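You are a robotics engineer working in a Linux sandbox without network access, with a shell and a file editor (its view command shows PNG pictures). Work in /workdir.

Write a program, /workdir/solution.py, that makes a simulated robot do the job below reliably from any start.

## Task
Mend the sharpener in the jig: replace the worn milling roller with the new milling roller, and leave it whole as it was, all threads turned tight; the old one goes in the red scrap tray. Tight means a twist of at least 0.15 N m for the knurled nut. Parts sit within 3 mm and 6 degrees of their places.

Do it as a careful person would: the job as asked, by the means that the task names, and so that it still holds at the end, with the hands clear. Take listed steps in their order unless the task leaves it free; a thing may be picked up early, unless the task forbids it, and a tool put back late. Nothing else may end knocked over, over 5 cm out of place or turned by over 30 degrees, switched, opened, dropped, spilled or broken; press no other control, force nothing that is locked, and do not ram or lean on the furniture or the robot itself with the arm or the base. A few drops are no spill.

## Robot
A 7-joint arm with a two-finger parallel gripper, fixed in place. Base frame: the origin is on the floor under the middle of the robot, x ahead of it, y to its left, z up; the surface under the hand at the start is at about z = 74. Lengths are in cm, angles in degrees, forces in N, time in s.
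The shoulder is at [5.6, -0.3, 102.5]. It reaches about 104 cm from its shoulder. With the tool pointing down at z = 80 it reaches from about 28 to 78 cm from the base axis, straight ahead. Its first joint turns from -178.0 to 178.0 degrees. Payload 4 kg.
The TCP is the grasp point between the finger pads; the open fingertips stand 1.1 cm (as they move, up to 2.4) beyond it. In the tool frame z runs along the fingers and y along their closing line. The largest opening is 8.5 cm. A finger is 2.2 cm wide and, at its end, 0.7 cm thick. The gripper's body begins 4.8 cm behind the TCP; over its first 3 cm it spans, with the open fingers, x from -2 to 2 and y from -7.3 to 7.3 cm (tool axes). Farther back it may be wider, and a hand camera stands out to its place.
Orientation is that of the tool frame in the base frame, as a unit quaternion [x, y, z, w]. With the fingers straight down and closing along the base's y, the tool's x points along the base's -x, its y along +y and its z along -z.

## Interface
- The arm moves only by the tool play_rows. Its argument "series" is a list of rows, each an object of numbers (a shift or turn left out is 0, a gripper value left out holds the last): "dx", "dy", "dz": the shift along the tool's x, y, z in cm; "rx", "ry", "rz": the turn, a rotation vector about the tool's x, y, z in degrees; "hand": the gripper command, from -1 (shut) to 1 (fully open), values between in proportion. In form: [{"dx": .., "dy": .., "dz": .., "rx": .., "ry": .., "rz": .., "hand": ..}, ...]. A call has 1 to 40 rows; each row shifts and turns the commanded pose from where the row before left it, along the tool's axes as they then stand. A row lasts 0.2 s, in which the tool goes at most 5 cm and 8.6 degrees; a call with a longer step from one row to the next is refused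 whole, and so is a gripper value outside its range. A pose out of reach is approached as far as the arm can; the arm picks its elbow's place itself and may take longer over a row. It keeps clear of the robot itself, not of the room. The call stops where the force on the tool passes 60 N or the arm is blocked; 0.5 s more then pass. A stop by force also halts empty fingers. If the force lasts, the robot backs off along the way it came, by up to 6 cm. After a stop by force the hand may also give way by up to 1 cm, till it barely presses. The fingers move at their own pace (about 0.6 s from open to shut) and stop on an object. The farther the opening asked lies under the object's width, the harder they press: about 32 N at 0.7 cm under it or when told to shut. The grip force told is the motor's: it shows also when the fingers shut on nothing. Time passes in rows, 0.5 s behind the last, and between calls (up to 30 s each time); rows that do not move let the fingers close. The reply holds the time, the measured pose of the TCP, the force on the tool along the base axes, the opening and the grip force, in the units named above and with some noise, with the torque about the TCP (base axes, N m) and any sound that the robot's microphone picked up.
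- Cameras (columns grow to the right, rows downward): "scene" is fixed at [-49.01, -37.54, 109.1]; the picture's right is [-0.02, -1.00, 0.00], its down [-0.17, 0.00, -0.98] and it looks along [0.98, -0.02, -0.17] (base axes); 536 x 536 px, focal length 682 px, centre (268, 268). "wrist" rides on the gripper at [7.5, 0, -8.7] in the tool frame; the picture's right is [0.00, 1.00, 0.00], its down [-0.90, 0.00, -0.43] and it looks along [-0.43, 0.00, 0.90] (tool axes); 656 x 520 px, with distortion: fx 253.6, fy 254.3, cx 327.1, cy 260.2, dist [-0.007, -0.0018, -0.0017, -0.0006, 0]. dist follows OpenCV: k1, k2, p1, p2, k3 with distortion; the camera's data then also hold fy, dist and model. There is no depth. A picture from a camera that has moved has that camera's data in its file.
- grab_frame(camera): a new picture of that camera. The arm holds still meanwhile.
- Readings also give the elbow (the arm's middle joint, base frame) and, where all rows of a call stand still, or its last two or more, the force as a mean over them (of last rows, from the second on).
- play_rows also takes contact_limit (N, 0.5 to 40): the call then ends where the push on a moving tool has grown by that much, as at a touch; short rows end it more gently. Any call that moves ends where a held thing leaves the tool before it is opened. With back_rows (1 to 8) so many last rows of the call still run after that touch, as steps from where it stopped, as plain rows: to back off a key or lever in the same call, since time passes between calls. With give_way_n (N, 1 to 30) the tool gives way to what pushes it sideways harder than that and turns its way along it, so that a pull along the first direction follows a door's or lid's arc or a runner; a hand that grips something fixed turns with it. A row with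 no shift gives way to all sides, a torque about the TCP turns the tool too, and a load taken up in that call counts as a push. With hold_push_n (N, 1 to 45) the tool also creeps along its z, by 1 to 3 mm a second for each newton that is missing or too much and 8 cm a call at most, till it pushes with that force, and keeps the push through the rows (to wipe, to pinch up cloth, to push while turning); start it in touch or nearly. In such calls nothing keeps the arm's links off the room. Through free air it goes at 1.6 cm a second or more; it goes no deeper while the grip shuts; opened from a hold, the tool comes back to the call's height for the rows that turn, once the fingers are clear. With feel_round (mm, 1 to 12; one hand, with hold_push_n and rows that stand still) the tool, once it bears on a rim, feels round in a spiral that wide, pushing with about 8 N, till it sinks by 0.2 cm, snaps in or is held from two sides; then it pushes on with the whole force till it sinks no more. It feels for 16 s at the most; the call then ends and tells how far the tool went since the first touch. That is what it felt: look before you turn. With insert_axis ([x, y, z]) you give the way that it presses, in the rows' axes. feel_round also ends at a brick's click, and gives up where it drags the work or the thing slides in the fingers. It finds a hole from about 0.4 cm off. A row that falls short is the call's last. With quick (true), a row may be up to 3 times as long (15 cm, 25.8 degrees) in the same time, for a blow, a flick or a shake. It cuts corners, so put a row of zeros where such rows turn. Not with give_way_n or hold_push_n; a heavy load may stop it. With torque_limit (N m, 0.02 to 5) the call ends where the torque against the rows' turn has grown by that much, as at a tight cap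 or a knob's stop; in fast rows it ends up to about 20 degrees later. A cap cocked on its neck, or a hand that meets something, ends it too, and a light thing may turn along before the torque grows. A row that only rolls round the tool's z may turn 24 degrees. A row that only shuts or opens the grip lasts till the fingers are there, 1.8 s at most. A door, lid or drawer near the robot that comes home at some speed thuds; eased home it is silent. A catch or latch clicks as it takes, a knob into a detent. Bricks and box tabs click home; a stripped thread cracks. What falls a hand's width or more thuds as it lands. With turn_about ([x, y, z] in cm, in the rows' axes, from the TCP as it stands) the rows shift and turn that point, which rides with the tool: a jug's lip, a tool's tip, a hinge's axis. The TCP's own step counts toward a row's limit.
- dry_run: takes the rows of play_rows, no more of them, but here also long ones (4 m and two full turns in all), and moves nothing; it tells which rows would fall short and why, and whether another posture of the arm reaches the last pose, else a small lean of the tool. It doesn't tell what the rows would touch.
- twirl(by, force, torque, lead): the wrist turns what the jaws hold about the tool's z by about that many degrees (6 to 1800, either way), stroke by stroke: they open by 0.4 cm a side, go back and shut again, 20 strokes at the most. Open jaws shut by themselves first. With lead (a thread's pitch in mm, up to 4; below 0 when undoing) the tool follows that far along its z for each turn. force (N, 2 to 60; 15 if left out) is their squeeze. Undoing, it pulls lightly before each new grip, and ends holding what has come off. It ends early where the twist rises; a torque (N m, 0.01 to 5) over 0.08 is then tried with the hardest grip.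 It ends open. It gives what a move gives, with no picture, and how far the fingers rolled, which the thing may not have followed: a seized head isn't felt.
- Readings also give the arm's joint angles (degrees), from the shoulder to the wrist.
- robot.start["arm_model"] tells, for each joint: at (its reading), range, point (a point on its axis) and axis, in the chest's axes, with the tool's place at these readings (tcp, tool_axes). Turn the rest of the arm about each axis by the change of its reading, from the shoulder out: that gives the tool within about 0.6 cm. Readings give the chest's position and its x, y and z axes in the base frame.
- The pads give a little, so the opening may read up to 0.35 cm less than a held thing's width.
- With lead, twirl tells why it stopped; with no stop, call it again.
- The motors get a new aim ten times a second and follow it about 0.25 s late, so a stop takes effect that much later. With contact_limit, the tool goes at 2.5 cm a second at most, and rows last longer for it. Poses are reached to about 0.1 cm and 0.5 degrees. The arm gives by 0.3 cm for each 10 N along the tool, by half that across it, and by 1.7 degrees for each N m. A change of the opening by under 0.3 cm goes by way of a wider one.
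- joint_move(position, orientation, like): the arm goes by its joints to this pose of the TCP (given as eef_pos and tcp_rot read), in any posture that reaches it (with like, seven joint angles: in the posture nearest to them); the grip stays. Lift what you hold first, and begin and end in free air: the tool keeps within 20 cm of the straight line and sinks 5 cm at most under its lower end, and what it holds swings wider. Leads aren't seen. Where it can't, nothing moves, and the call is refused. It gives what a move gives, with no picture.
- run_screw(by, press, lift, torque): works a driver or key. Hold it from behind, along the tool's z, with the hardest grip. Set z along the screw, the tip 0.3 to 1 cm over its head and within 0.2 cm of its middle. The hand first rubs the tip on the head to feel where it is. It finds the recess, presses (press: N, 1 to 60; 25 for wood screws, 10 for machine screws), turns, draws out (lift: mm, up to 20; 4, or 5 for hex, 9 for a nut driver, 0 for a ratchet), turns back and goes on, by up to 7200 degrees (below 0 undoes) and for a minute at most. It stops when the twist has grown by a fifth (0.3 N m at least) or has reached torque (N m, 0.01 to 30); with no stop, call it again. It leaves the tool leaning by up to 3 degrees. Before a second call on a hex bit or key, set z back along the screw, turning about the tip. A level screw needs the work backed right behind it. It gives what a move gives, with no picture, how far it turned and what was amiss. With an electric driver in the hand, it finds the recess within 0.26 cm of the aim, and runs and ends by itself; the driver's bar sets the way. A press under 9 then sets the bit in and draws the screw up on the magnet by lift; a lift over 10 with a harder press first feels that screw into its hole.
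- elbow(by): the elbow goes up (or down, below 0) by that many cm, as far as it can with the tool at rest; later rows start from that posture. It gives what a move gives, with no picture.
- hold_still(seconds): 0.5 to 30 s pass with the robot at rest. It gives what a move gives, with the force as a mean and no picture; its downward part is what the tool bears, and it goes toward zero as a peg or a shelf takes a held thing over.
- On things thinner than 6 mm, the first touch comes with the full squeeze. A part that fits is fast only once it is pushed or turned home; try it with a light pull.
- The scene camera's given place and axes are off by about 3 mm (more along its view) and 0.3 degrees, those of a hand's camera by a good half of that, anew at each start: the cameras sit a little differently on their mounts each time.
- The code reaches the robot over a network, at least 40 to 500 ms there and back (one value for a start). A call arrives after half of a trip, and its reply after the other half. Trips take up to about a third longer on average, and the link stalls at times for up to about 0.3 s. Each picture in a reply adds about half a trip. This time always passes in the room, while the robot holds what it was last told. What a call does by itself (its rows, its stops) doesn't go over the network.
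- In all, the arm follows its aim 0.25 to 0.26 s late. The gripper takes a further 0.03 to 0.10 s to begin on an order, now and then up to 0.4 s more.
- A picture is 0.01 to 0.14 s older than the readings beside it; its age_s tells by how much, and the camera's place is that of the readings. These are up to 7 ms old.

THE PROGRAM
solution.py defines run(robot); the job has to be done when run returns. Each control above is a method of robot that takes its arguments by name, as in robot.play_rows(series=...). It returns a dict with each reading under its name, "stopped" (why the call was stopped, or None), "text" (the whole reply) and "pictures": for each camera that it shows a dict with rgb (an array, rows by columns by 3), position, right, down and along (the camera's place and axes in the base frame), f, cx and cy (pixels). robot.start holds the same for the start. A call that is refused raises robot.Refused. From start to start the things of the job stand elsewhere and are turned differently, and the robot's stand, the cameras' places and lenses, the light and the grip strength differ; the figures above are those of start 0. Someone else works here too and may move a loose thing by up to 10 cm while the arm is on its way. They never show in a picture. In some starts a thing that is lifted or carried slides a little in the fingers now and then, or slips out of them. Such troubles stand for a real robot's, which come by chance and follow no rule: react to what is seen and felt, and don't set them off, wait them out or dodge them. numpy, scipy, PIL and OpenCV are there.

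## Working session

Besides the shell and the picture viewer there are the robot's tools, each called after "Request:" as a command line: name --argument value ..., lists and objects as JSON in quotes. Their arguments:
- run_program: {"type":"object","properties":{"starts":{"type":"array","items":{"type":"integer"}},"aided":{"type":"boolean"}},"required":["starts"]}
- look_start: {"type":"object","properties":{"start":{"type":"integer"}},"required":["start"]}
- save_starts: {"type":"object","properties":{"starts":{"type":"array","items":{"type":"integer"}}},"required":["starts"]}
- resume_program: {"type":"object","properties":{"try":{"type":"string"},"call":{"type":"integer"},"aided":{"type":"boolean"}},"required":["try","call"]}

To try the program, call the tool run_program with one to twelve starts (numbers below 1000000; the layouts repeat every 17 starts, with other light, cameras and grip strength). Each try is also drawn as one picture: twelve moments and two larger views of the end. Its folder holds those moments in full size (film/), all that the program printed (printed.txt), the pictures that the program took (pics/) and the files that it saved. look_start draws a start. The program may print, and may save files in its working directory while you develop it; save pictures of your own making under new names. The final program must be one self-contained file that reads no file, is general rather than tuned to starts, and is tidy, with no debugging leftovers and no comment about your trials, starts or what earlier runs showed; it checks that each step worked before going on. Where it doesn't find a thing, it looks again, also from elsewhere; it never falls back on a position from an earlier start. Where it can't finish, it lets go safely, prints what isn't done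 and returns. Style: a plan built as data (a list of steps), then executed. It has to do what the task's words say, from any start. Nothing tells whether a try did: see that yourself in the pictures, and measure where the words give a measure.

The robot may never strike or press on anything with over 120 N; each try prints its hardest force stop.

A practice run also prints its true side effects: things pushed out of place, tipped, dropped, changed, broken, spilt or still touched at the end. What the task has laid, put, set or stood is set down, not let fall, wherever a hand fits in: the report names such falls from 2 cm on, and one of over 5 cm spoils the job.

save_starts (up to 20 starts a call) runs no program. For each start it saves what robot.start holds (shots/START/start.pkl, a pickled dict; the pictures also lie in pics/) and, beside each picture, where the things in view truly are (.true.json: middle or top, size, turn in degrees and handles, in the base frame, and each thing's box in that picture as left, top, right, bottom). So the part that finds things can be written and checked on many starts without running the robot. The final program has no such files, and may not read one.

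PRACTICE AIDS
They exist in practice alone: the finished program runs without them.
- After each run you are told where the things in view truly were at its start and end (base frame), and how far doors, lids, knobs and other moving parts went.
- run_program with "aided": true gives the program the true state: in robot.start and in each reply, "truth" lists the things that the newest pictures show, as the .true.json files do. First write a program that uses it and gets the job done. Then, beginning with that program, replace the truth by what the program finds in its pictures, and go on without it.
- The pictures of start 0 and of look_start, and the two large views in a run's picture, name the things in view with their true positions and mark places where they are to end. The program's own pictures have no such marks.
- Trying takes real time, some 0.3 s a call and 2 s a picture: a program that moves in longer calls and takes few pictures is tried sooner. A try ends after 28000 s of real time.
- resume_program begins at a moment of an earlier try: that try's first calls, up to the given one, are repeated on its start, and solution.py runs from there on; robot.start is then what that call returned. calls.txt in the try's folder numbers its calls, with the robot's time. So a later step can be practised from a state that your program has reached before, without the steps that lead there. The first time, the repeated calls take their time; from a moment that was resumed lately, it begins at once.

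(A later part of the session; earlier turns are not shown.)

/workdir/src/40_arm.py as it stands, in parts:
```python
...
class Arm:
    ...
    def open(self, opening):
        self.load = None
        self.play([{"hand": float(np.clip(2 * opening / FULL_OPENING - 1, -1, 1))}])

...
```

```bash
cd /workdir; wc -l src/*; cut -c1-230 runs/014_start3/log.txt | head -150
```

```text
   23 src/00_head.py
  183 src/10_geometry.py
  108 src/20_things.py
  224 src/30_vision.py
  163 src/40_arm.py
  179 src/50_bench.py
  217 src/55_handling.py
  257 src/60_steps.py
 1354 total
   0    0.0  ===== find the sharpener
   1    0.0   SEARCH sharpener [ 24.39 -64.26  74.  ]
   2    3.3      . play_rows 8  [ 23.51 -61.05 105.99] j7 -148 F [-0.1 -0.4  0. ] tz 0.00 w 8.51 g 0 
   3    4.7      . play_rows 3  [ 23.5  -61.05 106.07] j7 -148 F [0.12 0.12 0.17] tz 0.02 w 8.51 g 0 
   4    4.7    rate sharpener 1 views 10 guesses [0.87 0.87 0.87 0.87 0.87 0.41 0.38 0.38 0.35 0.35] [ 32.54 -45.45  74.  ] t0.0 y45.0 tone [0.07 0.57] 
   5   17.6      . play_rows 12  [ 34.51 -43.13  93.94] j7 -79 F [ 0.3 -0.4  0.6] tz -0.03 w 8.51 g 0 
   6   19.0      . play_rows 3  [ 34.49 -43.15  93.94] j7 -79 F [-0.11  0.23 -0.15] tz -0.01 w 8.51 g 0 
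   8   23.8      . play_rows 18  [ 29.64 -46.1   93.99] j7 50 F [ 0.9 -0.6 -0.1] tz 0.01 w 8.51 g 0 
   9   25.1      . play_rows 3  [ 29.66 -46.01  93.99] j7 50 F [ 0.11 -0.1   0.03] tz 0.03 w 8.51 g 0 
  10   25.1     rate sharpener 2 views 1 guesses [0.5] [ 32.34 -45.21  74.  ] t0.0 y45.0 tone [0.07 0.86] 
  10   25.1     rate sharpener 2 views 4 guesses [0.47 0.46 0.46 0.22] [ 32.36 -45.22  74.  ] t0.0 y45.2 tone [0.07 0.86] 
  10   25.1    recognise sharpener True cpu 2.0
  10   25.1  ===== calibrate the hand's camera
  11   29.3      . play_rows 5  [ 32.42 -45.21  93.93] j7 77 F [ 0.5  0.8 -0.4] tz 0.02 w 8.51 g 0 
  12   30.8      . play_rows 1  [ 32.37 -45.22  93.91] j7 77 F [ 0.05 -0.19 -0.18] tz -0.02 w 1.04 g 0 
  13   32.6      . play_rows 5 {'contact_limit': 7.0} [ 32.39 -45.23  92.23] j7 76 F [ 0.2 -1.  -0.3] tz 0.02 w 1.04 g 0 
  14   34.1      . play_rows 4  [ 32.39 -45.23  92.24] j7 76 F [ 0.02 -0.12 -0.01] tz 0.00 w 1.04 g 0 
  15   35.6      . play_rows 4  [ 32.39 -45.23  92.24] j7 76 F [0.14 0.26 0.47] tz 0.01 w 1.04 g 0 
  16   37.2      . play_rows 4  [ 32.3  -45.11  92.25] j7 76 F [0.12 0.13 0.02] tz 0.02 w 1.04 g 0 
  17   38.8      . play_rows 4  [ 32.39 -45.2   92.24] j7 77 F [-0.1   0.04 -0.09] tz 0.03 w 1.04 g 0 
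  18   40.1      . play_rows 3  [ 32.39 -45.2   92.24] j7 77 F [-0.21 -0.12  0.1 ] tz -0.03 w 1.04 g 0 
  19   44.1      . play_rows 25 {'contact_limit': 3.0} [ 32.36 -45.25  90.72] j7 76 F [1.  0.3 1.2] tz -0.04 w 1.04 g 0 stopped in row 16: the force on the tool changed by as much as was asked; the commanded pose now lies on the r
  20   45.6      . play_rows 4  [ 32.37 -45.24  90.72] j7 76 F [0.   0.38 2.34] tz 0.01 w 1.04 g 0 
  21   47.0      . play_rows 12 {'contact_limit': 3.0} [ 32.37 -45.23  90.72] j7 76 F [-0.3  0.   0.7] tz -0.02 w 1.04 g 0 stopped in row 3: the force on the tool changed by as much as was asked; the commanded pose now lies on the
  22   48.5      . play_rows 4  [ 32.37 -45.24  90.72] j7 76 F [-0.24  0.36  2.38] tz 0.00 w 1.04 g 0 
  23   49.9      . play_rows 12 {'contact_limit': 3.0} [ 32.37 -45.23  90.72] j7 76 F [0.  0.5 1.7] tz -0.02 w 1.04 g 0 stopped in row 3: the force on the tool changed by as much as was asked; the commanded pose now lies on the ro
  24   51.4      . play_rows 4  [ 32.38 -45.24  90.72] j7 76 F [-0.07  0.09  2.44] tz -0.03 w 1.04 g 0 
  25   52.6      . play_rows 12 {'contact_limit': 3.0} [ 32.36 -45.23  90.72] j7 76 F [-0.3  0.2  1.2] tz -0.01 w 1.04 g 0 stopped in row 2: the force on the tool changed by as much as was asked; the commanded pose now lies on the
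  26   54.2      . play_rows 4  [ 32.37 -45.24  90.72] j7 76 F [-0.2   0.2   2.39] tz 0.00 w 1.04 g 0 
  27   55.5      . play_rows 12 {'contact_limit': 3.0} [ 32.36 -45.23  90.72] j7 76 F [-1.1  0.7  1. ] tz -0.01 w 1.04 g 0 stopped in row 3: the force on the tool changed by as much as was asked; the commanded pose now lies on the
  28   57.0      . play_rows 4  [ 32.37 -45.24  90.72] j7 76 F [-0.06 -0.04  2.38] tz 0.02 w 1.04 g 0 
  29   58.4      . play_rows 12 {'contact_limit': 3.0} [ 32.36 -45.23  90.72] j7 76 F [0.4 0.2 1. ] tz -0.04 w 1.04 g 0 stopped in row 3: the force on the tool changed by as much as was asked; the commanded pose now lies on the ro
  30   59.9      . play_rows 4  [ 32.37 -45.24  90.72] j7 76 F [-0.08 -0.06  2.41] tz -0.01 w 1.04 g 0 
  31   61.3      . play_rows 12 {'contact_limit': 3.0} [ 32.37 -45.23  90.72] j7 76 F [-0.4 -0.2  1.1] tz 0.01 w 1.04 g 0 stopped in row 3: the force on the tool changed by as much as was asked; the commanded pose now lies on the 
  32   62.8      . play_rows 4  [ 32.37 -45.24  90.72] j7 76 F [0.06 0.35 2.37] tz 0.02 w 1.04 g 0 
  33   64.2      . play_rows 12 {'contact_limit': 3.0} [ 32.37 -45.23  90.72] j7 76 F [-0.1  0.   1.4] tz -0.01 w 1.04 g 0 stopped in row 3: the force on the tool changed by as much as was asked; the commanded pose now lies on the
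  34   65.7      . play_rows 4  [ 32.37 -45.24  90.72] j7 76 F [0.02 0.26 2.44] tz 0.00 w 1.04 g 1 
  35   67.1      . play_rows 12 {'contact_limit': 3.0} [ 32.37 -45.23  90.72] j7 76 F [-1.1  0.6  1. ] tz 0.01 w 1.04 g 0 stopped in row 3: the force on the tool changed by as much as was asked; the commanded pose now lies on the 
  36   68.6      . play_rows 4  [ 32.38 -45.24  90.72] j7 76 F [0.19 0.34 2.52] tz 0.00 w 1.04 g 0 
  36   68.6   push True short by [ 0.04 -0.03  1.45]
  37   71.0      . play_rows 8  [ 32.33 -45.3   93.85] j7 78 F [-0.2  0.5  0.2] tz 0.01 w 1.04 g 0 
  38   72.3      . play_rows 1  [ 32.31 -45.26  93.79] j7 78 F [ 0.18  0.04 -0.29] tz 0.00 w 8.53 g 0 
  39   73.2      . play_rows 1  [ 32.3  -45.25  94.  ] j7 78 F [ 0.8  0.4 -0.3] tz 0.00 w 8.53 g 0 
  40   75.0      . play_rows 5  [ 31.72 -48.29  93.97] j7 113 F [ 0.2 -0.1 -0.8] tz 0.00 w 8.53 g 0 
  41   76.3      . play_rows 3  [ 31.73 -48.27  94.  ] j7 112 F [ 0.06 -0.01  0.22] tz 0.00 w 8.53 g 0 
  43   79.3      . play_rows 9  [ 29.45 -45.74  99.99] j7 52 F [-0.1  0.6  0.2] tz -0.01 w 8.53 g 0 
  44   80.6      . play_rows 3  [ 29.42 -45.79 100.03] j7 52 F [ 0.02 -0.12 -0.19] tz 0.02 w 8.53 g 0 
  46   83.6      . play_rows 9  [ 30.88 -42.7   93.99] j7 -15 F [-0.5  0.1  0.1] tz -0.03 w 8.53 g 0 
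  47   85.0      . play_rows 3  [ 30.89 -42.72  94.02] j7 -15 F [-0.05  0.15 -0.34] tz -0.03 w 8.53 g 0 
  49   87.9      . play_rows 9  [ 34.22 -42.98 100.12] j7 -78 F [ 0.3 -0.6 -0.3] tz -0.01 w 8.53 g 0 
  50   89.2      . play_rows 3  [ 34.21 -42.99 100.06] j7 -78 F [ 0.12 -0.24 -0.12] tz -0.01 w 8.53 g 0 
  52   92.2      . play_rows 9  [ 35.11 -46.29  94.  ] j7 -140 F [0.3 0.4 0. ] tz -0.05 w 8.53 g 0 
  53   93.5      . play_rows 3  [ 35.11 -46.26  94.01] j7 -140 F [ 0.08 -0.08  0.01] tz -0.03 w 8.53 g 0 
  54   93.5   examine [ 32.53 -45.21  73.95] t0.0 y-135.0 in jig [0.02 0.02] corr [-0.03 -0.09 -0.26] [0.12 0.2  0.1 ] ERR [0.03 0.09 0.  ] true tilt 0 dyaw 0.0 {'body': 0.06, 'first ': 0.86, 'second': 0.89, 'top': 0.84, 'ring g':
  54   93.5   examine [ 32.53 -45.21  73.95] t0.0 y-135.0 in jig [0.02 0.02] corr [-0.03 -0.09 -0.26] [0.12 0.21 0.11] ERR [0.03 0.09 0.  ] true tilt 0 dyaw 0.0 {'body': 0.06, 'first ': 0.85, 'second': 0.89, 'top': 0.84, 'ring g':
  54   93.5  ===== find the tray and the new roller
  54   93.5   SEARCH scrap tray [ 32.53 -45.21  81.5 ]
  55   97.4      . play_rows 4  [ 32.49 -45.24 106.02] j7 -147 F [ 0.3 -0.1 -0.5] tz 0.04 w 8.53 g 0 
  56   98.8      . play_rows 3  [ 32.5  -45.25 106.01] j7 -147 F [0.07 0.09 0.08] tz 0.01 w 8.53 g 0 
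  57   98.8    rate scrap tray 1 views 10 guesses [0.66 0.66 0.65 0.65 0.65 0.65 0.65 0.65 0.65 0.59] [ 22.59 -63.59  73.95] t0.0 y45.0 tone [0.79 0.07] ERR [-0.01  0.01 -0.1 ] true tilt 0 dyaw 0.0
  58  106.9      . play_rows 9  [ 24.95 -61.89  94.18] j7 -74 F [ 0.6 -0.5  0.4] tz 0.01 w 8.53 g 0 
  59  108.2      . play_rows 3  [ 24.93 -61.87  94.15] j7 -74 F [-0.15  0.14  0.21] tz -0.01 w 8.53 g 0 
  61  113.0      . play_rows 18  [ 19.5  -63.28  93.85] j7 62 F [ 0.5  0.2 -0.4] tz 0.00 w 8.53 g 0 
  62  114.3      . play_rows 3  [ 19.5  -63.29  93.9 ] j7 62 F [ 0.03 -0.03  0.03] tz 0.01 w 8.53 g 0 
  63  114.3     rate scrap tray 2 views 1 guesses [0.74] [ 22.64 -63.52  73.95] t0.0 y45.1 tone [0.56 0.3 ] ERR [ 0.04  0.08 -0.1 ] true tilt 0 dyaw 0.1
  63  114.3    recognise scrap tray True cpu 0.1
  63  114.3   SEARCH roller holder [ 32.53 -45.21  81.5 ]
  64  118.0      . play_rows 12  [ 32.46 -45.17 105.97] j7 128 F [0.2 0.6 0.2] tz -0.02 w 8.53 g 0 
  65  119.3      . play_rows 3  [ 32.43 -45.24 106.  ] j7 128 F [-0.15  0.13  0.06] tz 0.00 w 8.53 g 0 
  66  119.3    rate roller holder 1 views 10 guesses [0.78 0.78 0.78] [ 11.31 -46.95  73.95] t0.0 y45.4 tone [0.41 0.57] ERR [ 0.01  0.15 -0.05] true tilt 0 dyaw 0.4
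  67  124.5      . play_rows 13  [  8.37 -46.25  93.86] j7 58 F [-0.7 -0.2  0. ] tz -0.01 w 8.53 g 0 
  68  125.9      . play_rows 3  [  8.41 -46.26  93.9 ] j7 59 F [-0.03 -0.01 -0.08] tz -0.01 w 8.53 g 0 
  70  130.6      . play_rows 18  [ 13.97 -45.63  93.98] j7 -72 F [0.7 0.2 0.2] tz 0.01 w 8.53 g 0 
  71  132.0      . play_rows 3  [ 13.95 -45.63  93.97] j7 -72 F [ 0.   -0.01  0.2 ] tz -0.01 w 8.53 g 0 
  72  132.0     rate roller holder 2 views 1 guesses [0.93] [ 11.3  -46.99  73.95] t0.0 y45.7 tone [0.37 1.01] ERR [-0.    0.11 -0.05] true tilt 0 dyaw 0.7
  72  132.0    recognise roller holder True cpu 0.1
  72  132.0  ===== take off the first nut
  73  134.8      . play_rows 8  [ 32.43 -45.22 106.03] j7 -146 F [-0.3 -0.2  0.1] tz 0.06 w 8.53 g 0 
  74  136.1      . play_rows 3  [ 32.41 -45.17 106.08] j7 -145 F [ 0.07 -0.11  0.06] tz 0.01 w 8.53 g 0 
  76  139.5      . play_rows 11  [ 34.35 -42.93  94.13] j7 -76 F [0.  0.3 0.1] tz 0.00 w 8.53 g 0 
  77  140.8      . play_rows 3  [ 34.42 -42.96  94.12] j7 -76 F [-0.04  0.02 -0.03] tz 0.00 w 8.53 g 0 
  79  145.6      . play_rows 18  [ 29.52 -45.79  94.06] j7 53 F [ 0.2 -1.  -0.3] tz 0.03 w 8.53 g 0 
  80  146.9      . play_rows 3  [ 29.52 -45.8   94.07] j7 53 F [-0.08  0.02  0.1 ] tz -0.01 w 8.53 g 0 
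  81  146.9   examine [ 32.54 -45.2   73.95] t0.0 y-135.0 in jig [0.02 0.01] corr [-0.03 -0.09 -0.26] [0.12 0.21 0.11] ERR [0.04 0.1  0.  ] true tilt 0 dyaw 0.0 {'body': 0.0, 'first ': 0.88, 'second': 0.9, 'top': 0.9, 'ring g': 0.
  82  153.9      . play_rows 27  [ 35.33 -42.42  94.04] j7 -138 F [-0.3  0.9 -0.5] tz 0.03 w 8.53 g 0 
  83  155.2      . play_rows 1  [ 35.33 -42.42  94.06] j7 -138 F [-0.16  0.15 -0.04] tz -0.02 w 4.06 g 0 
  84  156.8      . play_rows 4  [ 35.34 -42.45  93.95] j7 -138 F [-0.04  0.12 -0.06] tz -0.03 w 4.06 g 0 
  85  158.3      . play_rows 4  [ 35.37 -42.34  93.86] j7 -138 F [ 0.06 -0.22 -0.12] tz 0.00 w 4.06 g 0 
  86  159.9      . play_rows 4  [ 35.37 -42.35  93.86] j7 -138 F [-0.12  0.02 -0.07] tz 0.00 w 4.06 g 0 
  87  161.4      . play_rows 4  [ 35.34 -42.46  93.82] j7 -139 F [-0.05 -0.04  0.34] tz -0.03 w 4.06 g 0 
  88  163.8      . play_rows 8 {'contact_limit': 7.0} [ 35.35 -42.35  90.79] j7 -138 F [-0.6 -0.4  0.5] tz 0.02 w 4.06 g 0 
  89  165.3      . play_rows 4  [ 35.35 -42.36  90.83] j7 -138 F [0.22 0.02 0.21] tz 0.02 w 4.06 g 0 
  90  166.5      . play_rows 1  [ 35.35 -42.37  90.83] j7 -138 F [-0.11  0.07 -0.12] tz 0.00 w 3.44 g 0 
  91  167.4      . play_rows 1  [ 35.39 -42.36  90.88] j7 -143 F [-0.2  0.5  0.1] tz 0.02 w 3.44 g 0 
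  92  168.6      . play_rows 1  [ 35.39 -42.41  90.89] j7 -143 F [ 0.35 -0.78  0.13] tz -0.03 w 2.52 g 29 
  93  173.6      . play_rows 12  [ 35.35 -42.33  90.96] j7 93 F [ 0.  -0.2 -0.2] tz 0.02 w 2.52 g 29 
  94  174.6      . play_rows 1  [ 35.36 -42.33  90.96] j7 93 F [0.2 0.5 1.9] tz 0.07 w 2.52 g 29 
  95  175.7      . play_rows 1  [ 35.34 -42.33  90.84] j7 93 F [-0.1  -0.08  0.57] tz 0.00 w 3.43 g 0 
  96  179.5      . play_rows 10  [ 35.45 -42.3   90.92] j7 -54 F [-0.5 -1.3  0.2] tz 0.00 w 3.43 g 0 
  97  180.6      . play_rows 1  [ 35.42 -42.31  90.9 ] j7 -54 F [-0.23 -0.08 -0.13] tz 0.01 w 2.61 g 34 
  98  185.2      . play_rows 12  [ 35.38 -42.39  90.99] j7 145 F [-0.6 -1.6 -2.1] tz 0.01 w 2.61 g 34 
  99  186.2      . play_rows 1  [ 35.39 -42.39  90.99] j7 146 F [-0.1 -0.8  2.3] tz 0.02 w 2.61 g 34 
 100  187.3      . play_rows 1  [ 35.42 -42.4   90.85] j7 145 F [-0.02 -0.3   0.95] tz 0.03 w 3.42 g 0 
 101  192.0      . play_rows 13  [ 35.38 -42.35  90.94] j7 -60 F [ 0.7 -1.   0.4] tz 0.01 w 3.42 g 0 
 102  193.2      . play_rows 1  [ 35.37 -42.36  90.9 ] j7 -59 F [0.04 0.12 0.05] tz -0.02 w 2.59 g 31 
 103  197.8      . play_rows 12  [ 35.41 -42.4   90.99] j7 144 F [-0.7 -0.3 -0.5] tz 0.00 w 2.59 g 32 
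 104  198.7      . play_rows 1  [ 35.41 -42.4   90.99] j7 143 F [-1.  -0.5 -0.3] tz 0.04 w 2.59 g 31 
 105  199.9      . play_rows 1  [ 35.41 -42.29  90.99] j7 143 F [-0.39 -0.3   0.03] tz 0.00 w 3.39 g 0 
 106  204.5      . play_rows 12  [ 35.46 -42.31  91.04] j7 -61 F [-0.8  0.7 -0.5] tz 0.00 w 3.39 g 0 
 107  205.6      . play_rows 1  [ 35.42 -42.38  90.96] j7 -60 F [ 0.28 -0.72 -0.22] tz 0.00 w 2.60 g 31 
 108  210.2      . play_rows 12  [ 35.35 -42.39  91.04] j7 144 F [-2.2  0.4 -1.1] tz 0.01 w 2.60 g 31 
 109  211.2      . play_rows 1  [ 35.35 -42.38  91.04] j7 144 F [-1.9 -0.2  0.3] tz 0.02 w 2.60 g 31 
 110  212.3      . play_rows 1  [ 35.4  -42.34  90.95] j7 144 F [-0.15  0.31 -0.26] tz -0.03 w 3.40 g 0 
 111  216.9      . play_rows 12  [ 35.5  -42.34  90.98] j7 -58 F [0.1 0.2 0.1] tz 0.02 w 3.40 g 0 
 112  218.1      . play_rows 1  [ 35.4  -42.33  90.99] j7 -58 F [0.26 0.15 0.23] tz 0.01 w 2.61 g 31 
 113  222.6      . play_rows 12  [ 35.37 -42.38  91.09] j7 142 F [-0.3  0.4 -3.1] tz -0.02 w 2.61 g 31 
 114  223.5      . play_rows 1  [ 35.4  -42.38  91.08] j7 142 F [ 0.7 -0.8 -0.5] tz 0.03 w 2.61 g 31 
 115  224.7      . play_rows 1  [ 35.4  -42.38  91.07] j7 142 F [ 0.06 -0.01 -0.01] tz 0.00 w 3.40 g 0 
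 116  229.2      . play_rows 12  [ 35.44 -42.33  91.12] j7 -57 F [-0.1 -0.3 -0.2] tz 0.02 w 3.40 g 0 
 117  230.4      . play_rows 1  [ 35.43 -42.32  91.09] j7 -57 F [-0.07  0.39  0.01] tz 0.00 w 2.60 g 31 
 118  234.9      . play_rows 12  [ 35.38 -42.38  91.19] j7 144 F [ 0.4 -0.6  0.7] tz -0.01 w 2.60 g 32 
 119  235.8      . play_rows 1  [ 35.4  -42.39  91.18] j7 144 F [0.5 0.7 2.8] tz 0.01 w 2.60 g 32 
 120  237.0      . play_rows 1  [ 35.39 -42.38  91.03] j7 144 F [-0.11 -0.03  0.37] tz 0.00 w 3.38 g 0 
 121  241.7      . play_rows 13  [ 35.4  -42.26  91.08] j7 -60 F [ 0.4 -1.  -0.8] tz -0.01 w 3.38 g 0 
 122  242.8      . play_rows 1  [ 35.42 -42.33  91.1 ] j7 -60 F [0.47 0.48 0.36] tz -0.04 w 2.61 g 31 
 123  247.4      . play_rows 12  [ 35.38 -42.4   91.2 ] j7 144 F [-0.2  0.3  0.8] tz 0.02 w 2.61 g 32 
 124  248.8      . play_rows 3  [ 35.38 -42.4   91.2 ] j7 144 F [0.16 0.23 0.06] tz 0.03 w 2.61 g 31 
 125  250.3      . play_rows 4 {'contact_limit': 3.0} [ 35.38 -42.4   91.2 ] j7 144 F [0.8 0.8 0. ] tz 0.01 w 2.61 g 32 stopped in row 4: the force on the tool changed by as much as was asked; the commanded pose now lies on the ro
 126  251.7      . play_rows 3  [ 35.38 -42.4   91.2 ] j7 144 F [ 0.99  0.62 -0.04] tz 0.02 w 2.61 g 31 
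 126  251.7   push False short by [ 0.01 -0.03 -0.1 ]
 127  253.0      . play_rows 3  [ 35.38 -42.4   91.2 ] j7 144 F [0.87 0.32 0.05] tz 0.01 w 2.61 g 31 
 128  254.5      . play_rows 4 {'contact_limit': 7.0} [ 35.26 -42.47  91.28] j7 144 F [-0.9 -0.5 -6.6] tz 0.01 w 2.61 g 32 stopped in row 4: the force on the tool changed by as much as was asked; the commanded pose now lies on the
 129  256.0      . play_rows 4  [ 35.37 -42.39  91.44] j7 144 F [-1.86 -1.55 -8.05] tz -0.01 w 2.61 g 31 
 129  256.0   push True short by [ 0.   -0.02 -1.26]
 130  257.6      . play_rows 1  [ 35.39 -42.41  91.51] j7 144 F [-0.29 -0.53 -1.43] tz -0.03 w 4.07 g 0 
 131  260.0      . play_rows 8  [ 35.37 -42.32  94.68] j7 146 F [ 0.4 -0.4  0.3] tz 0.00 w 4.07 g 0 
 132  262.2      . play_rows 40  [ 35.04 -42.53  96.03] j7 176 F [ 0.3  0.6 -0.5] tz 0.02 w 4.07 g 0 
 133  263.5      . play_rows 3  [ 35.04 -42.53  96.03] j7 176 F [0.04 0.11 0.03] tz -0.01 w 4.07 g 0 
 135  266.8      . play_rows 10  [ 35.12 -42.33  88.73] j7 107 F [-0.6 -0.6  4.1] tz 0.03 w 5.33 g 0 stopped in row 10: the force on the tool passed its limit at 67 N (the readings are from after the stop); the commanded pose is n
 136  267.9      . play_rows 1  [ 35.32 -42.19  88.62] j7 106 F [1.49 1.92 1.06] tz -0.07 w 6.92 g 0 
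 137  270.2      . play_rows 8  [ 35.22 -42.36  91.66] j7 108 F [-0.8  0.1  0.5] tz 0.01 w 6.86 g 0 
 138  271.2      . play_rows 1  [ 35.3  -42.38  93.82] j7 109 F [ 0.7 -0.4 -0.3] tz 0.03 w 6.86 g 0 
 139  272.7      . play_rows 4  [ 32.79 -45.27 105.86] j7 116 F [-0.4  0.   0.4] tz 0.01 w 6.86 g 0 
 140  274.1      . play_rows 3  [ 32.82 -45.27 105.82] j7 116 F [ 0.04 -0.15  0.27] tz 0.02 w 6.86 g 0 
 142  277.2      . play_rows 10  [ 32.59 -43.13  93.83] j7 38 F [ 0.3 -0.4 -0.3] tz 0.00 w 6.86 g 0 
 143  278.6      . play_rows 3  [ 32.57 -43.15  93.83] j7 38 F [ 0.09 -0.31  0.34] tz 0.01 w 6.86 g 0 
 145  283.3      . play_rows 18  [ 37.25 -40.03  93.85] j7 -91 F [1.  0.5 0.3] tz 0.03 w 6.86 g 0 
 146  284.7      . play_rows 3  [ 37.19 -40.02  93.83] j7 -90 F [-0.18 -0.01 -0.41] tz 0.01 w 6.86 g 0 
 147  284.7    rate first nut 2 views 1 guesses [0.92] [ 35.37 -42.42  87.62] t0.4 y-134.4 tone [0.09 0.18] ERR [-0.03  0.08  0.02] true tilt 0
 147  284.7   recognise first nut True cpu 0.1
```

View /workdir/runs/014_start3/film.png

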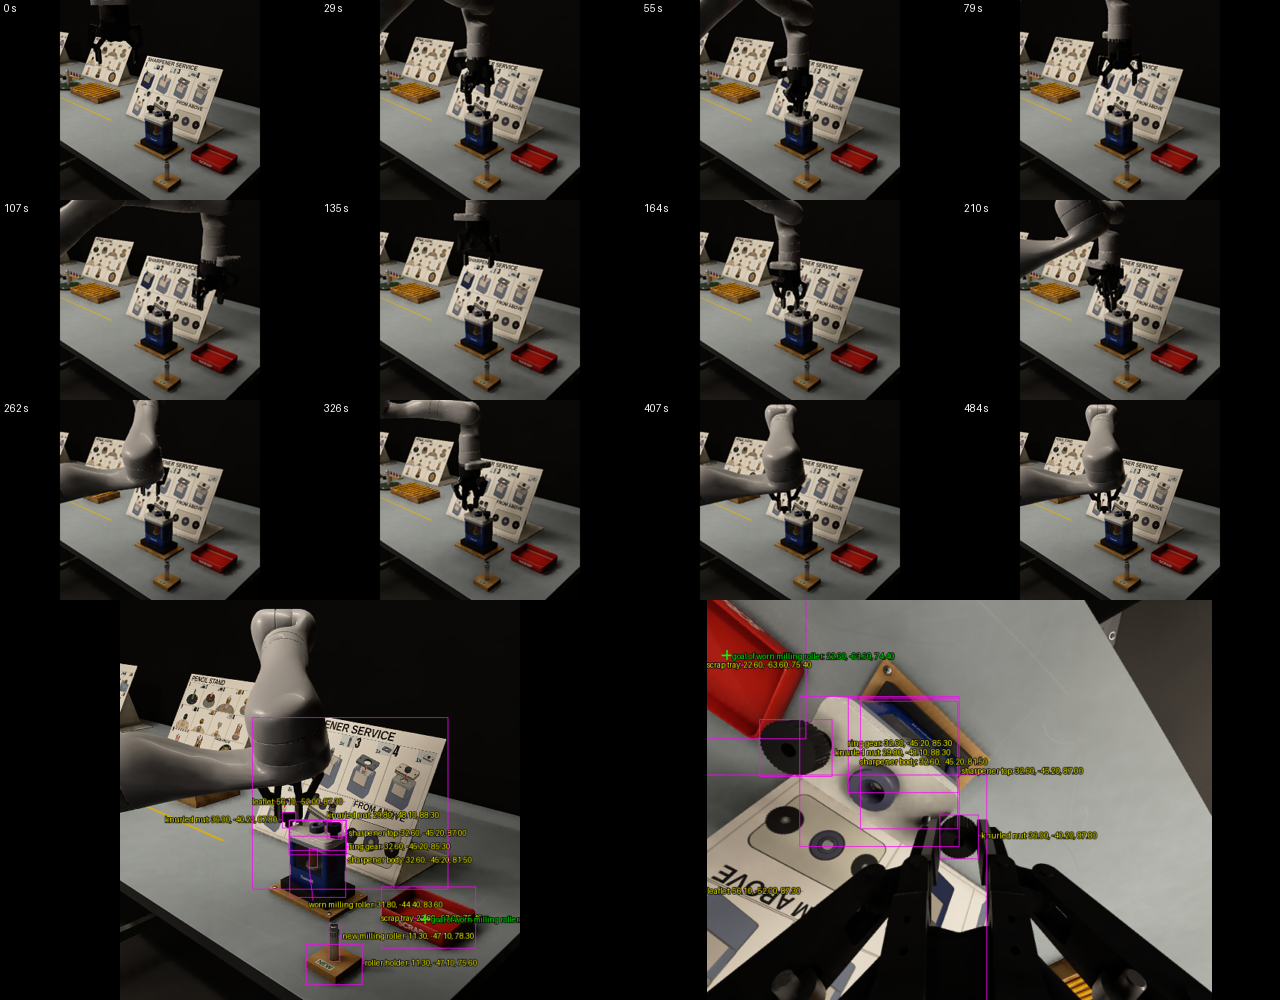

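```bash
cd /workdir && grep -E "^[0-9]+ play_rows" runs/005_start0/printed.txt | sed -n '12,45p' | sed -E 's/force:.*joint angles//; s/time_s: //' | cut -c1-170; python - <<'EOF'
import pickle,numpy as np
f=open('/workdir/runs/014_start3/shots.bin','rb')
from scipy.spatial.transform import Rotation as R
while 1:
    try: s=pickle.load(f)
    except EOFError: break
    r=s['reading']; M=R.from_quat(r['tcp_rot']).as_matrix(); p=r['eef_pos']
    tw=(np.degrees(np.arctan2(M[1,0],M[0,0])-np.arctan2(p[1],p[0]-6))+180)%360-180
    print(s['n'],round(tw),r['joint angles'],r['elbow'])
EOF
```

```text
21 play_rows {} | 37.5 eef_pos: [36.72, -40.94, 93.86] : [-34.1, 34.7, 32.2, 83.1, -19.2, 67.8, -141.3] yaw 149.6 
23 play_rows {'contact_limit': 5} | 39.5 eef_pos: [36.65, -40.96, 90.63] : [-34.4, 36.7, 31.6, 86.1, -20.6, 63.1, -139.9] yaw 149.8 
24 play_rows {} | 40.4 eef_pos: [36.73, -40.95, 90.66] : [-34.4, 36.7, 31.6, 86.0, -20.6, 63.1, -140.0] yaw 149.8 
25 play_rows {} | 45.5 eef_pos: [36.73, -40.94, 90.76] : [-88.1, 56.8, -75.1, 83.7, 55.2, 81.1, 89.6] yaw 78.0 
26 play_rows {} | 46.4 eef_pos: [36.73, -40.95, 90.77] : [-88.1, 56.7, -75.0, 83.7, 55.1, 81.0, 89.7] yaw 77.9 
27 play_rows {} | 50.9 eef_pos: [36.76, -40.94, 90.77] : [-14.0, 56.6, 81.7, 87.0, -56.0, 84.3, -113.5] yaw 149.6 
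28 play_rows {} | 51.9 eef_pos: [36.64, -40.99, 90.76] : [-14.5, 56.6, 81.4, 86.6, -55.9, 84.8, -113.6] yaw 149.5 
29 play_rows {} | 56.5 eef_pos: [36.7, -40.92, 90.82] : [-87.2, 53.9, -70.3, 83.6, 51.2, 78.1, 92.1] yaw 78.0 
30 play_rows {} | 57.5 eef_pos: [36.7, -40.93, 90.82] : [-87.1, 53.9, -70.2, 83.6, 51.1, 78.1, 92.1] yaw 77.9 
31 play_rows {} | 62.0 eef_pos: [36.73, -40.94, 90.86] : [-14.9, 54.4, 78.3, 86.6, -53.4, 82.4, -115.1] yaw 149.7 
32 play_rows {} | 62.9 eef_pos: [36.71, -40.97, 90.83] : [-15.0, 54.4, 78.1, 86.6, -53.4, 82.3, -115.0] yaw 149.7 
33 play_rows {} | 67.6 eef_pos: [36.72, -40.99, 90.94] : [-87.5, 55.0, -72.2, 83.2, 52.6, 79.6, 91.3] yaw 77.8 
34 play_rows {} | 68.5 eef_pos: [36.72, -40.99, 90.96] : [-87.6, 54.9, -72.1, 83.3, 52.5, 79.4, 91.3] yaw 77.8 
35 play_rows {} | 73.0 eef_pos: [36.78, -40.89, 91.08] : [-14.3, 56.4, 81.6, 86.3, -55.6, 85.1, -113.8] yaw 149.7 
36 play_rows {} | 74.0 eef_pos: [36.74, -41.02, 91.0] : [-14.5, 56.4, 81.4, 86.3, -55.6, 84.9, -113.7] yaw 149.7 
37 play_rows {} | 78.6 eef_pos: [36.71, -41.02, 91.07] : [-88.6, 58.9, -78.8, 83.2, 57.7, 84.0, 87.9] yaw 77.7 
38 play_rows {} | 79.5 eef_pos: [36.71, -40.91, 91.11] : [-88.6, 58.8, -78.8, 83.4, 57.6, 83.9, 87.8] yaw 77.7 
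39 play_rows {} | 84.0 eef_pos: [36.71, -40.96, 91.11] : [-14.8, 54.1, 78.2, 86.5, -53.1, 82.4, -115.3] yaw 149.7 
40 play_rows {} | 85.0 eef_pos: [36.74, -40.98, 91.14] : [-14.9, 54.1, 78.1, 86.5, -53.1, 82.3, -115.3] yaw 149.8 
41 play_rows {} | 89.8 eef_pos: [36.72, -41.0, 91.17] : [-88.7, 58.9, -78.9, 83.2, 57.7, 84.1, 88.0] yaw 77.7 
42 play_rows {} | 90.8 eef_pos: [36.71, -40.92, 91.19] : [-88.7, 58.7, -78.9, 83.3, 57.6, 83.9, 87.8] yaw 77.7 
43 play_rows {} | 95.2 eef_pos: [36.79, -40.91, 91.15] : [-14.7, 53.9, 77.9, 86.5, -52.8, 82.1, -115.6] yaw 149.7 
44 play_rows {} | 96.3 eef_pos: [36.7, -40.98, 91.12] : [-14.9, 53.9, 77.8, 86.5, -52.8, 82.0, -115.5] yaw 149.7 
45 play_rows {} | 101.0 eef_pos: [36.73, -40.99, 91.2] : [-87.7, 55.1, -72.8, 83.1, 52.7, 79.9, 91.2] yaw 77.8 
46 play_rows {} | 102.0 eef_pos: [36.73, -41.0, 91.21] : [-87.7, 55.0, -72.7, 83.1, 52.6, 79.9, 91.3] yaw 77.8 
47 play_rows {} | 106.4 eef_pos: [36.71, -40.97, 91.1] : [-15.1, 53.9, 77.6, 86.3, -52.6, 82.2, -115.8] yaw 149.5 
48 play_rows {} | 107.4 eef_pos: [36.7, -40.99, 91.09] : [-15.1, 53.8, 77.5, 86.3, -52.6, 82.2, -115.8] yaw 149.5 
49 play_rows {} | 112.1 eef_pos: [36.69, -40.95, 91.21] : [-87.9, 55.0, -73.0, 83.4, 52.9, 79.8, 91.1] yaw 77.9 
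50 play_rows {'contact_limit': 4} | 113.5 eef_pos: [36.71, -40.97, 91.2] : [-87.7, 55.0, -72.7, 83.2, 52.6, 79.9, 91.1] stopped in row 5: the force on the tool changed by
51 play_rows {} | 115.0 eef_pos: [36.73, -40.96, 91.22] : [-87.7, 55.0, -72.7, 83.1, 52.6, 80.0, 91.1] yaw 77.7 
52 play_rows {} | 116.8 eef_pos: [36.76, -41.03, 91.28] : [-87.6, 55.0, -72.6, 82.9, 52.5, 80.1, 91.3] yaw 77.7 
53 play_rows {} | 121.2 eef_pos: [36.85, -40.99, 91.27] : [-15.0, 53.9, 77.8, 86.0, -52.7, 82.4, -116.1] yaw 149.4 
54 play_rows {} | 122.2 eef_pos: [36.78, -41.06, 91.33] : [-15.1, 53.7, 77.7, 85.9, -52.5, 82.4, -115.8] yaw 149.7 
55 play_rows {} | 126.9 eef_pos: [36.79, -40.98, 91.44] : [-87.6, 55.0, -72.9, 82.7, 52.5, 80.4, 91.4] yaw 77.8 
1 -108 [-72.2, 5.5, 0.0, 89.6, 0.0, 84.9, -107.8] [6.66, -3.95, 144.5]
4 -150 [-72.3, 52.4, 10.0, 21.2, -8.1, 106.8, -148.0] [15.47, -32.06, 127.95]
7 -73 [-63.9, 34.0, -12.3, 80.4, 7.7, 66.5, -79.0] [15.55, -21.18, 137.38]
10 73 [-88.3, 41.3, -46.7, 79.7, 30.3, 71.9, 49.7] [6.19, -27.46, 134.65]
42 142 [-90.2, 50.3, -61.0, 72.7, 43.0, 80.1, 112.4] [5.18, -31.91, 129.89]
45 73 [-88.2, 37.5, -47.2, 73.7, 26.8, 79.8, 52.5] [5.96, -24.97, 136.22]
48 0 [-78.2, 33.7, -29.7, 85.1, 17.4, 65.7, -14.6] [10.17, -22.76, 137.8]
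51 -73 [-64.4, 30.4, -12.4, 74.8, 6.1, 75.1, -77.9] [14.75, -19.15, 138.84]
54 -142 [-56.1, 36.6, 3.6, 74.3, -2.5, 68.8, -140.2] [19.61, -21.09, 136.04]
57 -150 [-55.6, 29.9, 8.1, 63.9, -4.3, 86.4, -147.1] [17.41, -17.93, 138.97]
60 -73 [-74.7, 52.7, -4.5, 43.0, 3.5, 84.4, -74.0] [14.44, -32.21, 127.66]
63 72 [-87.8, 55.6, -31.1, 42.6, 25.1, 86.3, 61.7] [6.63, -34.17, 126.58]
66 150 [-85.3, 39.2, -55.4, 62.6, 31.3, 91.9, 128.4] [7.31, -26.13, 135.53]
69 73 [-107.5, 30.3, -31.0, 91.4, 16.7, 63.1, 58.6] [-0.79, -19.7, 139.14]
72 -74 [-79.2, 26.3, 2.0, 92.8, -1.5, 60.7, -72.0] [8.98, -18.29, 140.1]
75 -150 [-52.9, 29.5, 12.8, 64.6, -6.5, 86.1, -145.4] [18.11, -16.82, 138.93]
78 -74 [-60.3, 33.0, -5.6, 81.2, 3.0, 65.9, -75.7] [16.82, -20.3, 137.67]
81 73 [-86.1, 38.9, -40.9, 80.7, 25.9, 69.6, 52.7] [7.03, -25.76, 135.61]
134 -132 [-85.9, 77.8, -115.9, 78.0, 82.5, 117.4, 175.6] [7.29, -40.96, 111.59]
141 150 [-89.0, 52.3, -85.2, 60.8, 54.1, 104.6, 115.7] [5.35, -32.96, 128.78]
144 73 [-91.6, 49.6, -67.9, 81.4, 46.2, 79.9, 37.7] [4.4, -31.6, 130.07]
147 -73 [-71.8, 37.0, -34.2, 81.5, 21.5, 68.8, -90.4] [13.35, -23.95, 136.42]
```

```bash
cd /workdir && sed -n '151,235p' runs/014_start3/log.txt | cut -c1-190 | sed 's/play_rows//; s/contact_limit/cl/'; tail -2 runs/014_start3/log.txt; ls -la --time-style=full-iso runs/014_start3/ | head
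```

```text
 148  287.9      .  10  [ 35.45 -42.47  93.82] j7 -152 F [-0.3 -0.2  0.4] tz -0.03 w 6.86 g 0 
 149  289.1      .  1  [ 35.46 -42.47  93.84] j7 -151 F [-0.16  0.07 -0.13] tz 0.00 w 4.04 g 0 
 150  290.6      .  4  [ 35.46 -42.47  93.7 ] j7 -151 F [-0.06 -0.24 -0.11] tz -0.03 w 4.04 g 0 
 151  292.1      .  4  [ 35.42 -42.41  93.75] j7 -151 F [ 0.15 -0.04 -0.07] tz -0.01 w 4.04 g 0 
 152  293.7      .  4  [ 35.4  -42.4   93.83] j7 -151 F [ 0.06  0.   -0.26] tz -0.01 w 4.04 g 0 
 153  296.1      .  8 {'cl': 7.0} [ 35.35 -42.29  90.73] j7 -151 F [-0.2 -0.5  0.4] tz 0.00 w 4.04 g 0 
 154  297.6      .  4  [ 35.36 -42.31  90.78] j7 -151 F [ 0.07 -0.17 -0.29] tz -0.02 w 4.04 g 0 
 155  299.1      .  4  [ 35.37 -42.41  90.79] j7 -151 F [ 0.1  -0.16 -0.01] tz 0.02 w 4.04 g 0 
 156  300.3      .  1  [ 35.37 -42.41  90.8 ] j7 -151 F [0.29 0.   0.15] tz -0.01 w 3.46 g 0 
 157  301.2      .  1  [ 35.39 -42.39  90.84] j7 -146 F [0.3 0.6 0. ] tz 0.00 w 3.46 g 0 
 158  302.4      .  1  [ 35.38 -42.43  90.83] j7 -146 F [ 0.42 -0.38 -0.08] tz 0.01 w 2.57 g 32 
 159  307.7      .  12  [ 35.31 -42.43  90.88] j7 105 F [ 0.2 -0.6 -0.4] tz 0.02 w 2.57 g 32 
 160  308.6      .  1  [ 35.34 -42.41  90.9 ] j7 105 F [ 0.1  0.1 -0.5] tz 0.00 w 2.57 g 32 
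 161  309.8      .  1  [ 35.34 -42.43  90.88] j7 106 F [0.09 0.22 0.05] tz 0.00 w 3.41 g 0 
 162  313.9      .  11  [ 35.4  -42.42  90.92] j7 -62 F [0.6 0.4 0.5] tz 0.01 w 3.41 g 0 
 163  315.1      .  1  [ 35.4  -42.42  90.88] j7 -62 F [-0.1  -0.3  -0.07] tz -0.04 w 2.54 g 31 
 164  319.7      .  12  [ 35.39 -42.42  91.03] j7 143 F [-0.5 -0.2 -0.3] tz 0.01 w 2.54 g 31 
 165  320.6      .  1  [ 35.4  -42.4   90.86] j7 143 F [ 0.5 -1.   0.4] tz 0.00 w 2.54 g 30 
 166  321.8      .  1  [ 35.4  -42.39  90.86] j7 144 F [0.11 0.   0.24] tz 0.03 w 3.44 g 0 
 167  326.3      .  12  [ 35.35 -42.4   90.9 ] j7 -56 F [ 1.  -0.2  0.1] tz 0.00 w 3.44 g 0 
 168  327.4      .  1  [ 35.36 -42.39  90.86] j7 -56 F [ 0.03 -0.01  0.06] tz 0.04 w 2.58 g 31 
 169  332.0      .  12  [ 35.35 -42.39  91.04] j7 145 F [ 0.  -0.4  0.4] tz 0.01 w 2.58 g 30 
 170  332.9      .  1  [ 35.35 -42.4   90.93] j7 145 F [0.2 0.4 0.3] tz 0.01 w 2.58 g 31 
 171  334.1      .  1  [ 35.34 -42.39  90.92] j7 145 F [-0.02  0.03 -0.18] tz -0.01 w 3.41 g 0 
 172  338.9      .  13  [ 35.35 -42.38  90.9 ] j7 -61 F [-0.4  0.5 -0.3] tz 0.02 w 3.41 g 0 
 173  340.0      .  1  [ 35.37 -42.39  90.89] j7 -61 F [ 0.05 -0.15  0.03] tz -0.01 w 2.57 g 32 
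 174  344.6      .  12  [ 35.38 -42.42  91.09] j7 145 F [ 0.  -0.2 -0.1] tz 0.01 w 2.57 g 31 
 175  345.5      .  1  [ 35.34 -42.4   90.95] j7 145 F [0.5 0.2 0.3] tz -0.02 w 2.57 g 31 
 176  346.7      .  1  [ 35.34 -42.39  90.94] j7 145 F [-0.33 -0.1  -0.34] tz -0.05 w 3.47 g 0 
 177  351.4      .  13  [ 35.4  -42.39  91.02] j7 -60 F [ 0.  -0.2 -0.9] tz 0.00 w 3.47 g 0 
 178  352.6      .  1  [ 35.38 -42.35  90.97] j7 -60 F [-0.17  0.1   0.36] tz 0.00 w 2.56 g 32 
 179  357.3      .  12  [ 35.35 -42.43  91.07] j7 144 F [0.6 1.9 0.1] tz -0.04 w 2.56 g 31 
 180  358.2      .  1  [ 35.32 -42.41  90.99] j7 144 F [ 0.7  0.9 -0.3] tz 0.00 w 2.56 g 31 
 181  359.4      .  1  [ 35.32 -42.41  90.99] j7 144 F [ 0.11 -0.13 -0.25] tz -0.01 w 3.44 g 0 
 182  364.1      .  13  [ 35.37 -42.38  91.05] j7 -60 F [-0.6  0.2 -0.3] tz 0.02 w 3.44 g 0 
 183  365.2      .  1  [ 35.37 -42.35  91.02] j7 -60 F [-0.24 -0.1   0.25] tz 0.03 w 2.59 g 32 
 184  369.9      .  12  [ 35.34 -42.4   91.08] j7 143 F [ 0.1  0.2 -0.6] tz 0.00 w 2.59 g 31 
 185  370.9      .  1  [ 35.34 -42.4   91.01] j7 143 F [-0.7  0.1  0.1] tz -0.04 w 2.59 g 32 
 186  372.0      .  1  [ 35.33 -42.4   91.  ] j7 143 F [-0.21 -0.11  0.01] tz 0.02 w 3.44 g 0 
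 187  376.6      .  12  [ 35.45 -42.39  90.98] j7 -57 F [-0.1  0.2  0.1] tz -0.02 w 3.44 g 0 
 188  377.8      .  1  [ 35.36 -42.42  91.1 ] j7 -57 F [0.12 0.29 0.08] tz 0.01 w 2.57 g 32 
 189  382.3      .  12  [ 35.32 -42.39  91.19] j7 144 F [ 0.6  0.1 -0.6] tz 0.01 w 2.57 g 32 
 190  383.7      .  3  [ 35.33 -42.4   91.2 ] j7 144 F [ 0.33  0.24 -0.25] tz -0.01 w 2.57 g 32 
 191  385.2      .  4 {'cl': 3.0} [ 35.36 -42.42  91.56] j7 144 F [-0.1 -0.6 -0.5] tz 0.01 w 2.57 g 32 
 192  386.6      .  3  [ 35.35 -42.41  91.54] j7 144 F [0.1  0.37 0.29] tz -0.01 w 2.57 g 32 
 192  386.6   push False short by [-0.02 -0.04  0.24]
 193  387.9      .  3  [ 35.35 -42.41  91.54] j7 144 F [ 0.14 -0.01 -0.06] tz 0.01 w 2.57 g 32 
 194  389.5      .  4 {'cl': 7.0} [ 35.4  -42.41  93.11] j7 145 F [-0.2  0.3 -0.5] tz 0.02 w 2.57 g 32 
 195  390.8      .  3  [ 35.4  -42.42  93.12] j7 145 F [ 0.1   0.27 -0.02] tz -0.02 w 2.57 g 32 
 195  390.8   push False short by [ 0.03 -0.05  0.32]
 195  390.8   PUT first nut [ 39.58 -26.78  73.95] t0.0 y-134.9
 196  391.8      .  1  [ 35.36 -42.43  94.95] j7 146 F [ 0.  -0.3  0.7] tz 0.02 w 2.57 g 32 
 197  394.0      .  40  [ 35.99 -40.16  94.92] j7 175 F [ 0.6 -0.1  0.6] tz 0.00 w 2.57 g 33 
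 198  397.8      .  40 {'cl': 7.0} [ 35.94 -40.17  89.99] j7 175 F [ 0.4 -0.2  1.1] tz -0.03 w 2.57 g 31 stopped in row 15: the force on the tool changed by as much as wa
 198  397.8   !! put Trouble('something is in the way')
 199  399.2      .  3  [ 35.96 -40.14  89.99] j7 175 F [ 0.28 -0.03  0.53] tz -0.01 w 2.57 g 32 
 200  402.3      .  12 {'cl': 7.0} [ 36.01 -40.06  94.68] j7 175 F [-0.7  0.  -0.2] tz -0.03 w 2.57 g 32 
 201  403.7      .  3  [ 35.99 -40.06  94.65] j7 175 F [-0.26  0.08  0.06] tz 0.01 w 2.57 g 32 
 201  403.7   push False short by [ -3.59 -13.28  -0.07]
 201  403.7   PUT first nut [ 39.58 -26.78  73.95] t0.0 y-134.9
 202  407.4      .  40 {'cl': 7.0} [ 35.96 -40.18  89.99] j7 175 F [0.6 0.  1.9] tz 0.00 w 2.57 g 32 stopped in row 15: the force on the tool changed by as much as was as
 202  407.4   !! put Trouble('something is in the way')
 203  408.7      .  3  [ 35.96 -40.17  89.99] j7 175 F [-0.04  0.04  0.86] tz -0.01 w 2.57 g 32 
 204  411.9      .  12 {'cl': 7.0} [ 35.93 -40.16  94.57] j7 176 F [ 0.4 -0.1  0.3] tz 0.04 w 2.57 g 32 
 205  413.2      .  3  [ 35.92 -40.15  94.58] j7 176 F [-0.08 -0.25  0.05] tz 0.00 w 2.57 g 32 
 205  413.2   push False short by [ -3.66 -13.37  -0.14]
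 205  413.2   PUT first nut [ 39.58 -26.78  73.95] t0.0 y-134.9
 206  417.0      .  40 {'cl': 7.0} [ 36.01 -40.15  89.99] j7 176 F [-0.8 -0.1  0.8] tz 0.01 w 2.57 g 31 stopped in row 15: the force on the tool changed by as much as was
 206  417.0   !! put Trouble('something is in the way')
 207  418.3      .  3  [ 36.02 -40.13  89.99] j7 175 F [-0.24 -0.19  0.9 ] tz -0.03 w 2.57 g 32 
 208  421.5      .  12 {'cl': 7.0} [ 35.96 -40.13  94.59] j7 175 F [-0.9 -0.2 -0.4] tz 0.03 w 2.57 g 32 
 209  422.8      .  3  [ 35.95 -40.12  94.58] j7 175 F [-0.06 -0.1   0.03] tz 0.03 w 2.57 g 32 
 209  422.8   push False short by [ -3.63 -13.34  -0.14]
 209  422.8   PUT first nut [ 39.58 -26.78  73.95] t0.0 y-134.9
 210  426.5      .  40 {'cl': 7.0} [ 36.   -40.17  90.01] j7 175 F [-0.2  0.2  2. ] tz 0.02 w 2.57 g 32 stopped in row 14: the force on the tool changed by as much as was
 210  426.5   !! put Trouble('something is in the way')
 210  426.5  ===== clear the hand
 211  427.9      .  3  [ 36.01 -40.15  90.01] j7 175 F [0.09 0.19 0.43] tz -0.03 w 2.57 g 32 
 212  431.0      .  12 {'cl': 7.0} [ 35.99 -40.17  94.67] j7 176 F [-0.3  0.7 -0.2] tz 0.00 w 2.57 g 32 
 213  432.4      .  3  [ 35.99 -40.17  94.7 ] j7 176 F [ 0.37  0.03 -0.1 ] tz -0.03 w 2.57 g 32 
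 213  432.4   push False short by [ -3.59 -13.39  -0.02]
 213  432.4   PUT first nut [ 39.58 -26.78  73.95] t0.0 y-134.9
 214  436.1      .  40 {'cl': 7.0} [ 35.99 -40.15  90.  ] j7 175 F [0.3 0.6 0.2] tz 0.01 w 2.57 g 32 stopped in row 15: the force on the tool changed by as much as was as
 214  436.1   !! put Trouble('something is in the way')
 215  437.4      .  3  [ 35.99 -40.14  89.99] j7 175 F [-0.08  0.34  0.62] tz -0.01 w 2.57 g 32 
 234  484.0   !! put Trouble('something is in the way')
 234  484.0  END cpu 24
total 10008
drwxr-xr-x  4 agent agent    4096 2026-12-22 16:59:03.897368206 +0000 .
drwxr-xr-x 26 agent agent    4096 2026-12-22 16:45:45.705404052 +0000 ..
-rw-r--r--  1 agent agent    5037 1970-01-01 00:00:00.000000000 +0000 calls.txt
drwxr-xr-x  2 agent agent    4096 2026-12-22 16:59:03.885368206 +0000 film
-rw-r--r--  1 agent agent  969465 1970-01-01 00:00:00.000000000 +0000 film.png
-rw-r--r--  1 agent agent   30346 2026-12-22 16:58:20.503149088 +0000 log.txt
drwxr-xr-x  2 agent agent    4096 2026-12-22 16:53:42.537620360 +0000 pics
-rw-r--r--  1 agent agent    1440 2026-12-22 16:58:20.503149088 +0000 printed.txt
-rw-r--r--  1 agent agent 9142707 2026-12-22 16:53:42.565382636 +0000 shots.bin
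```

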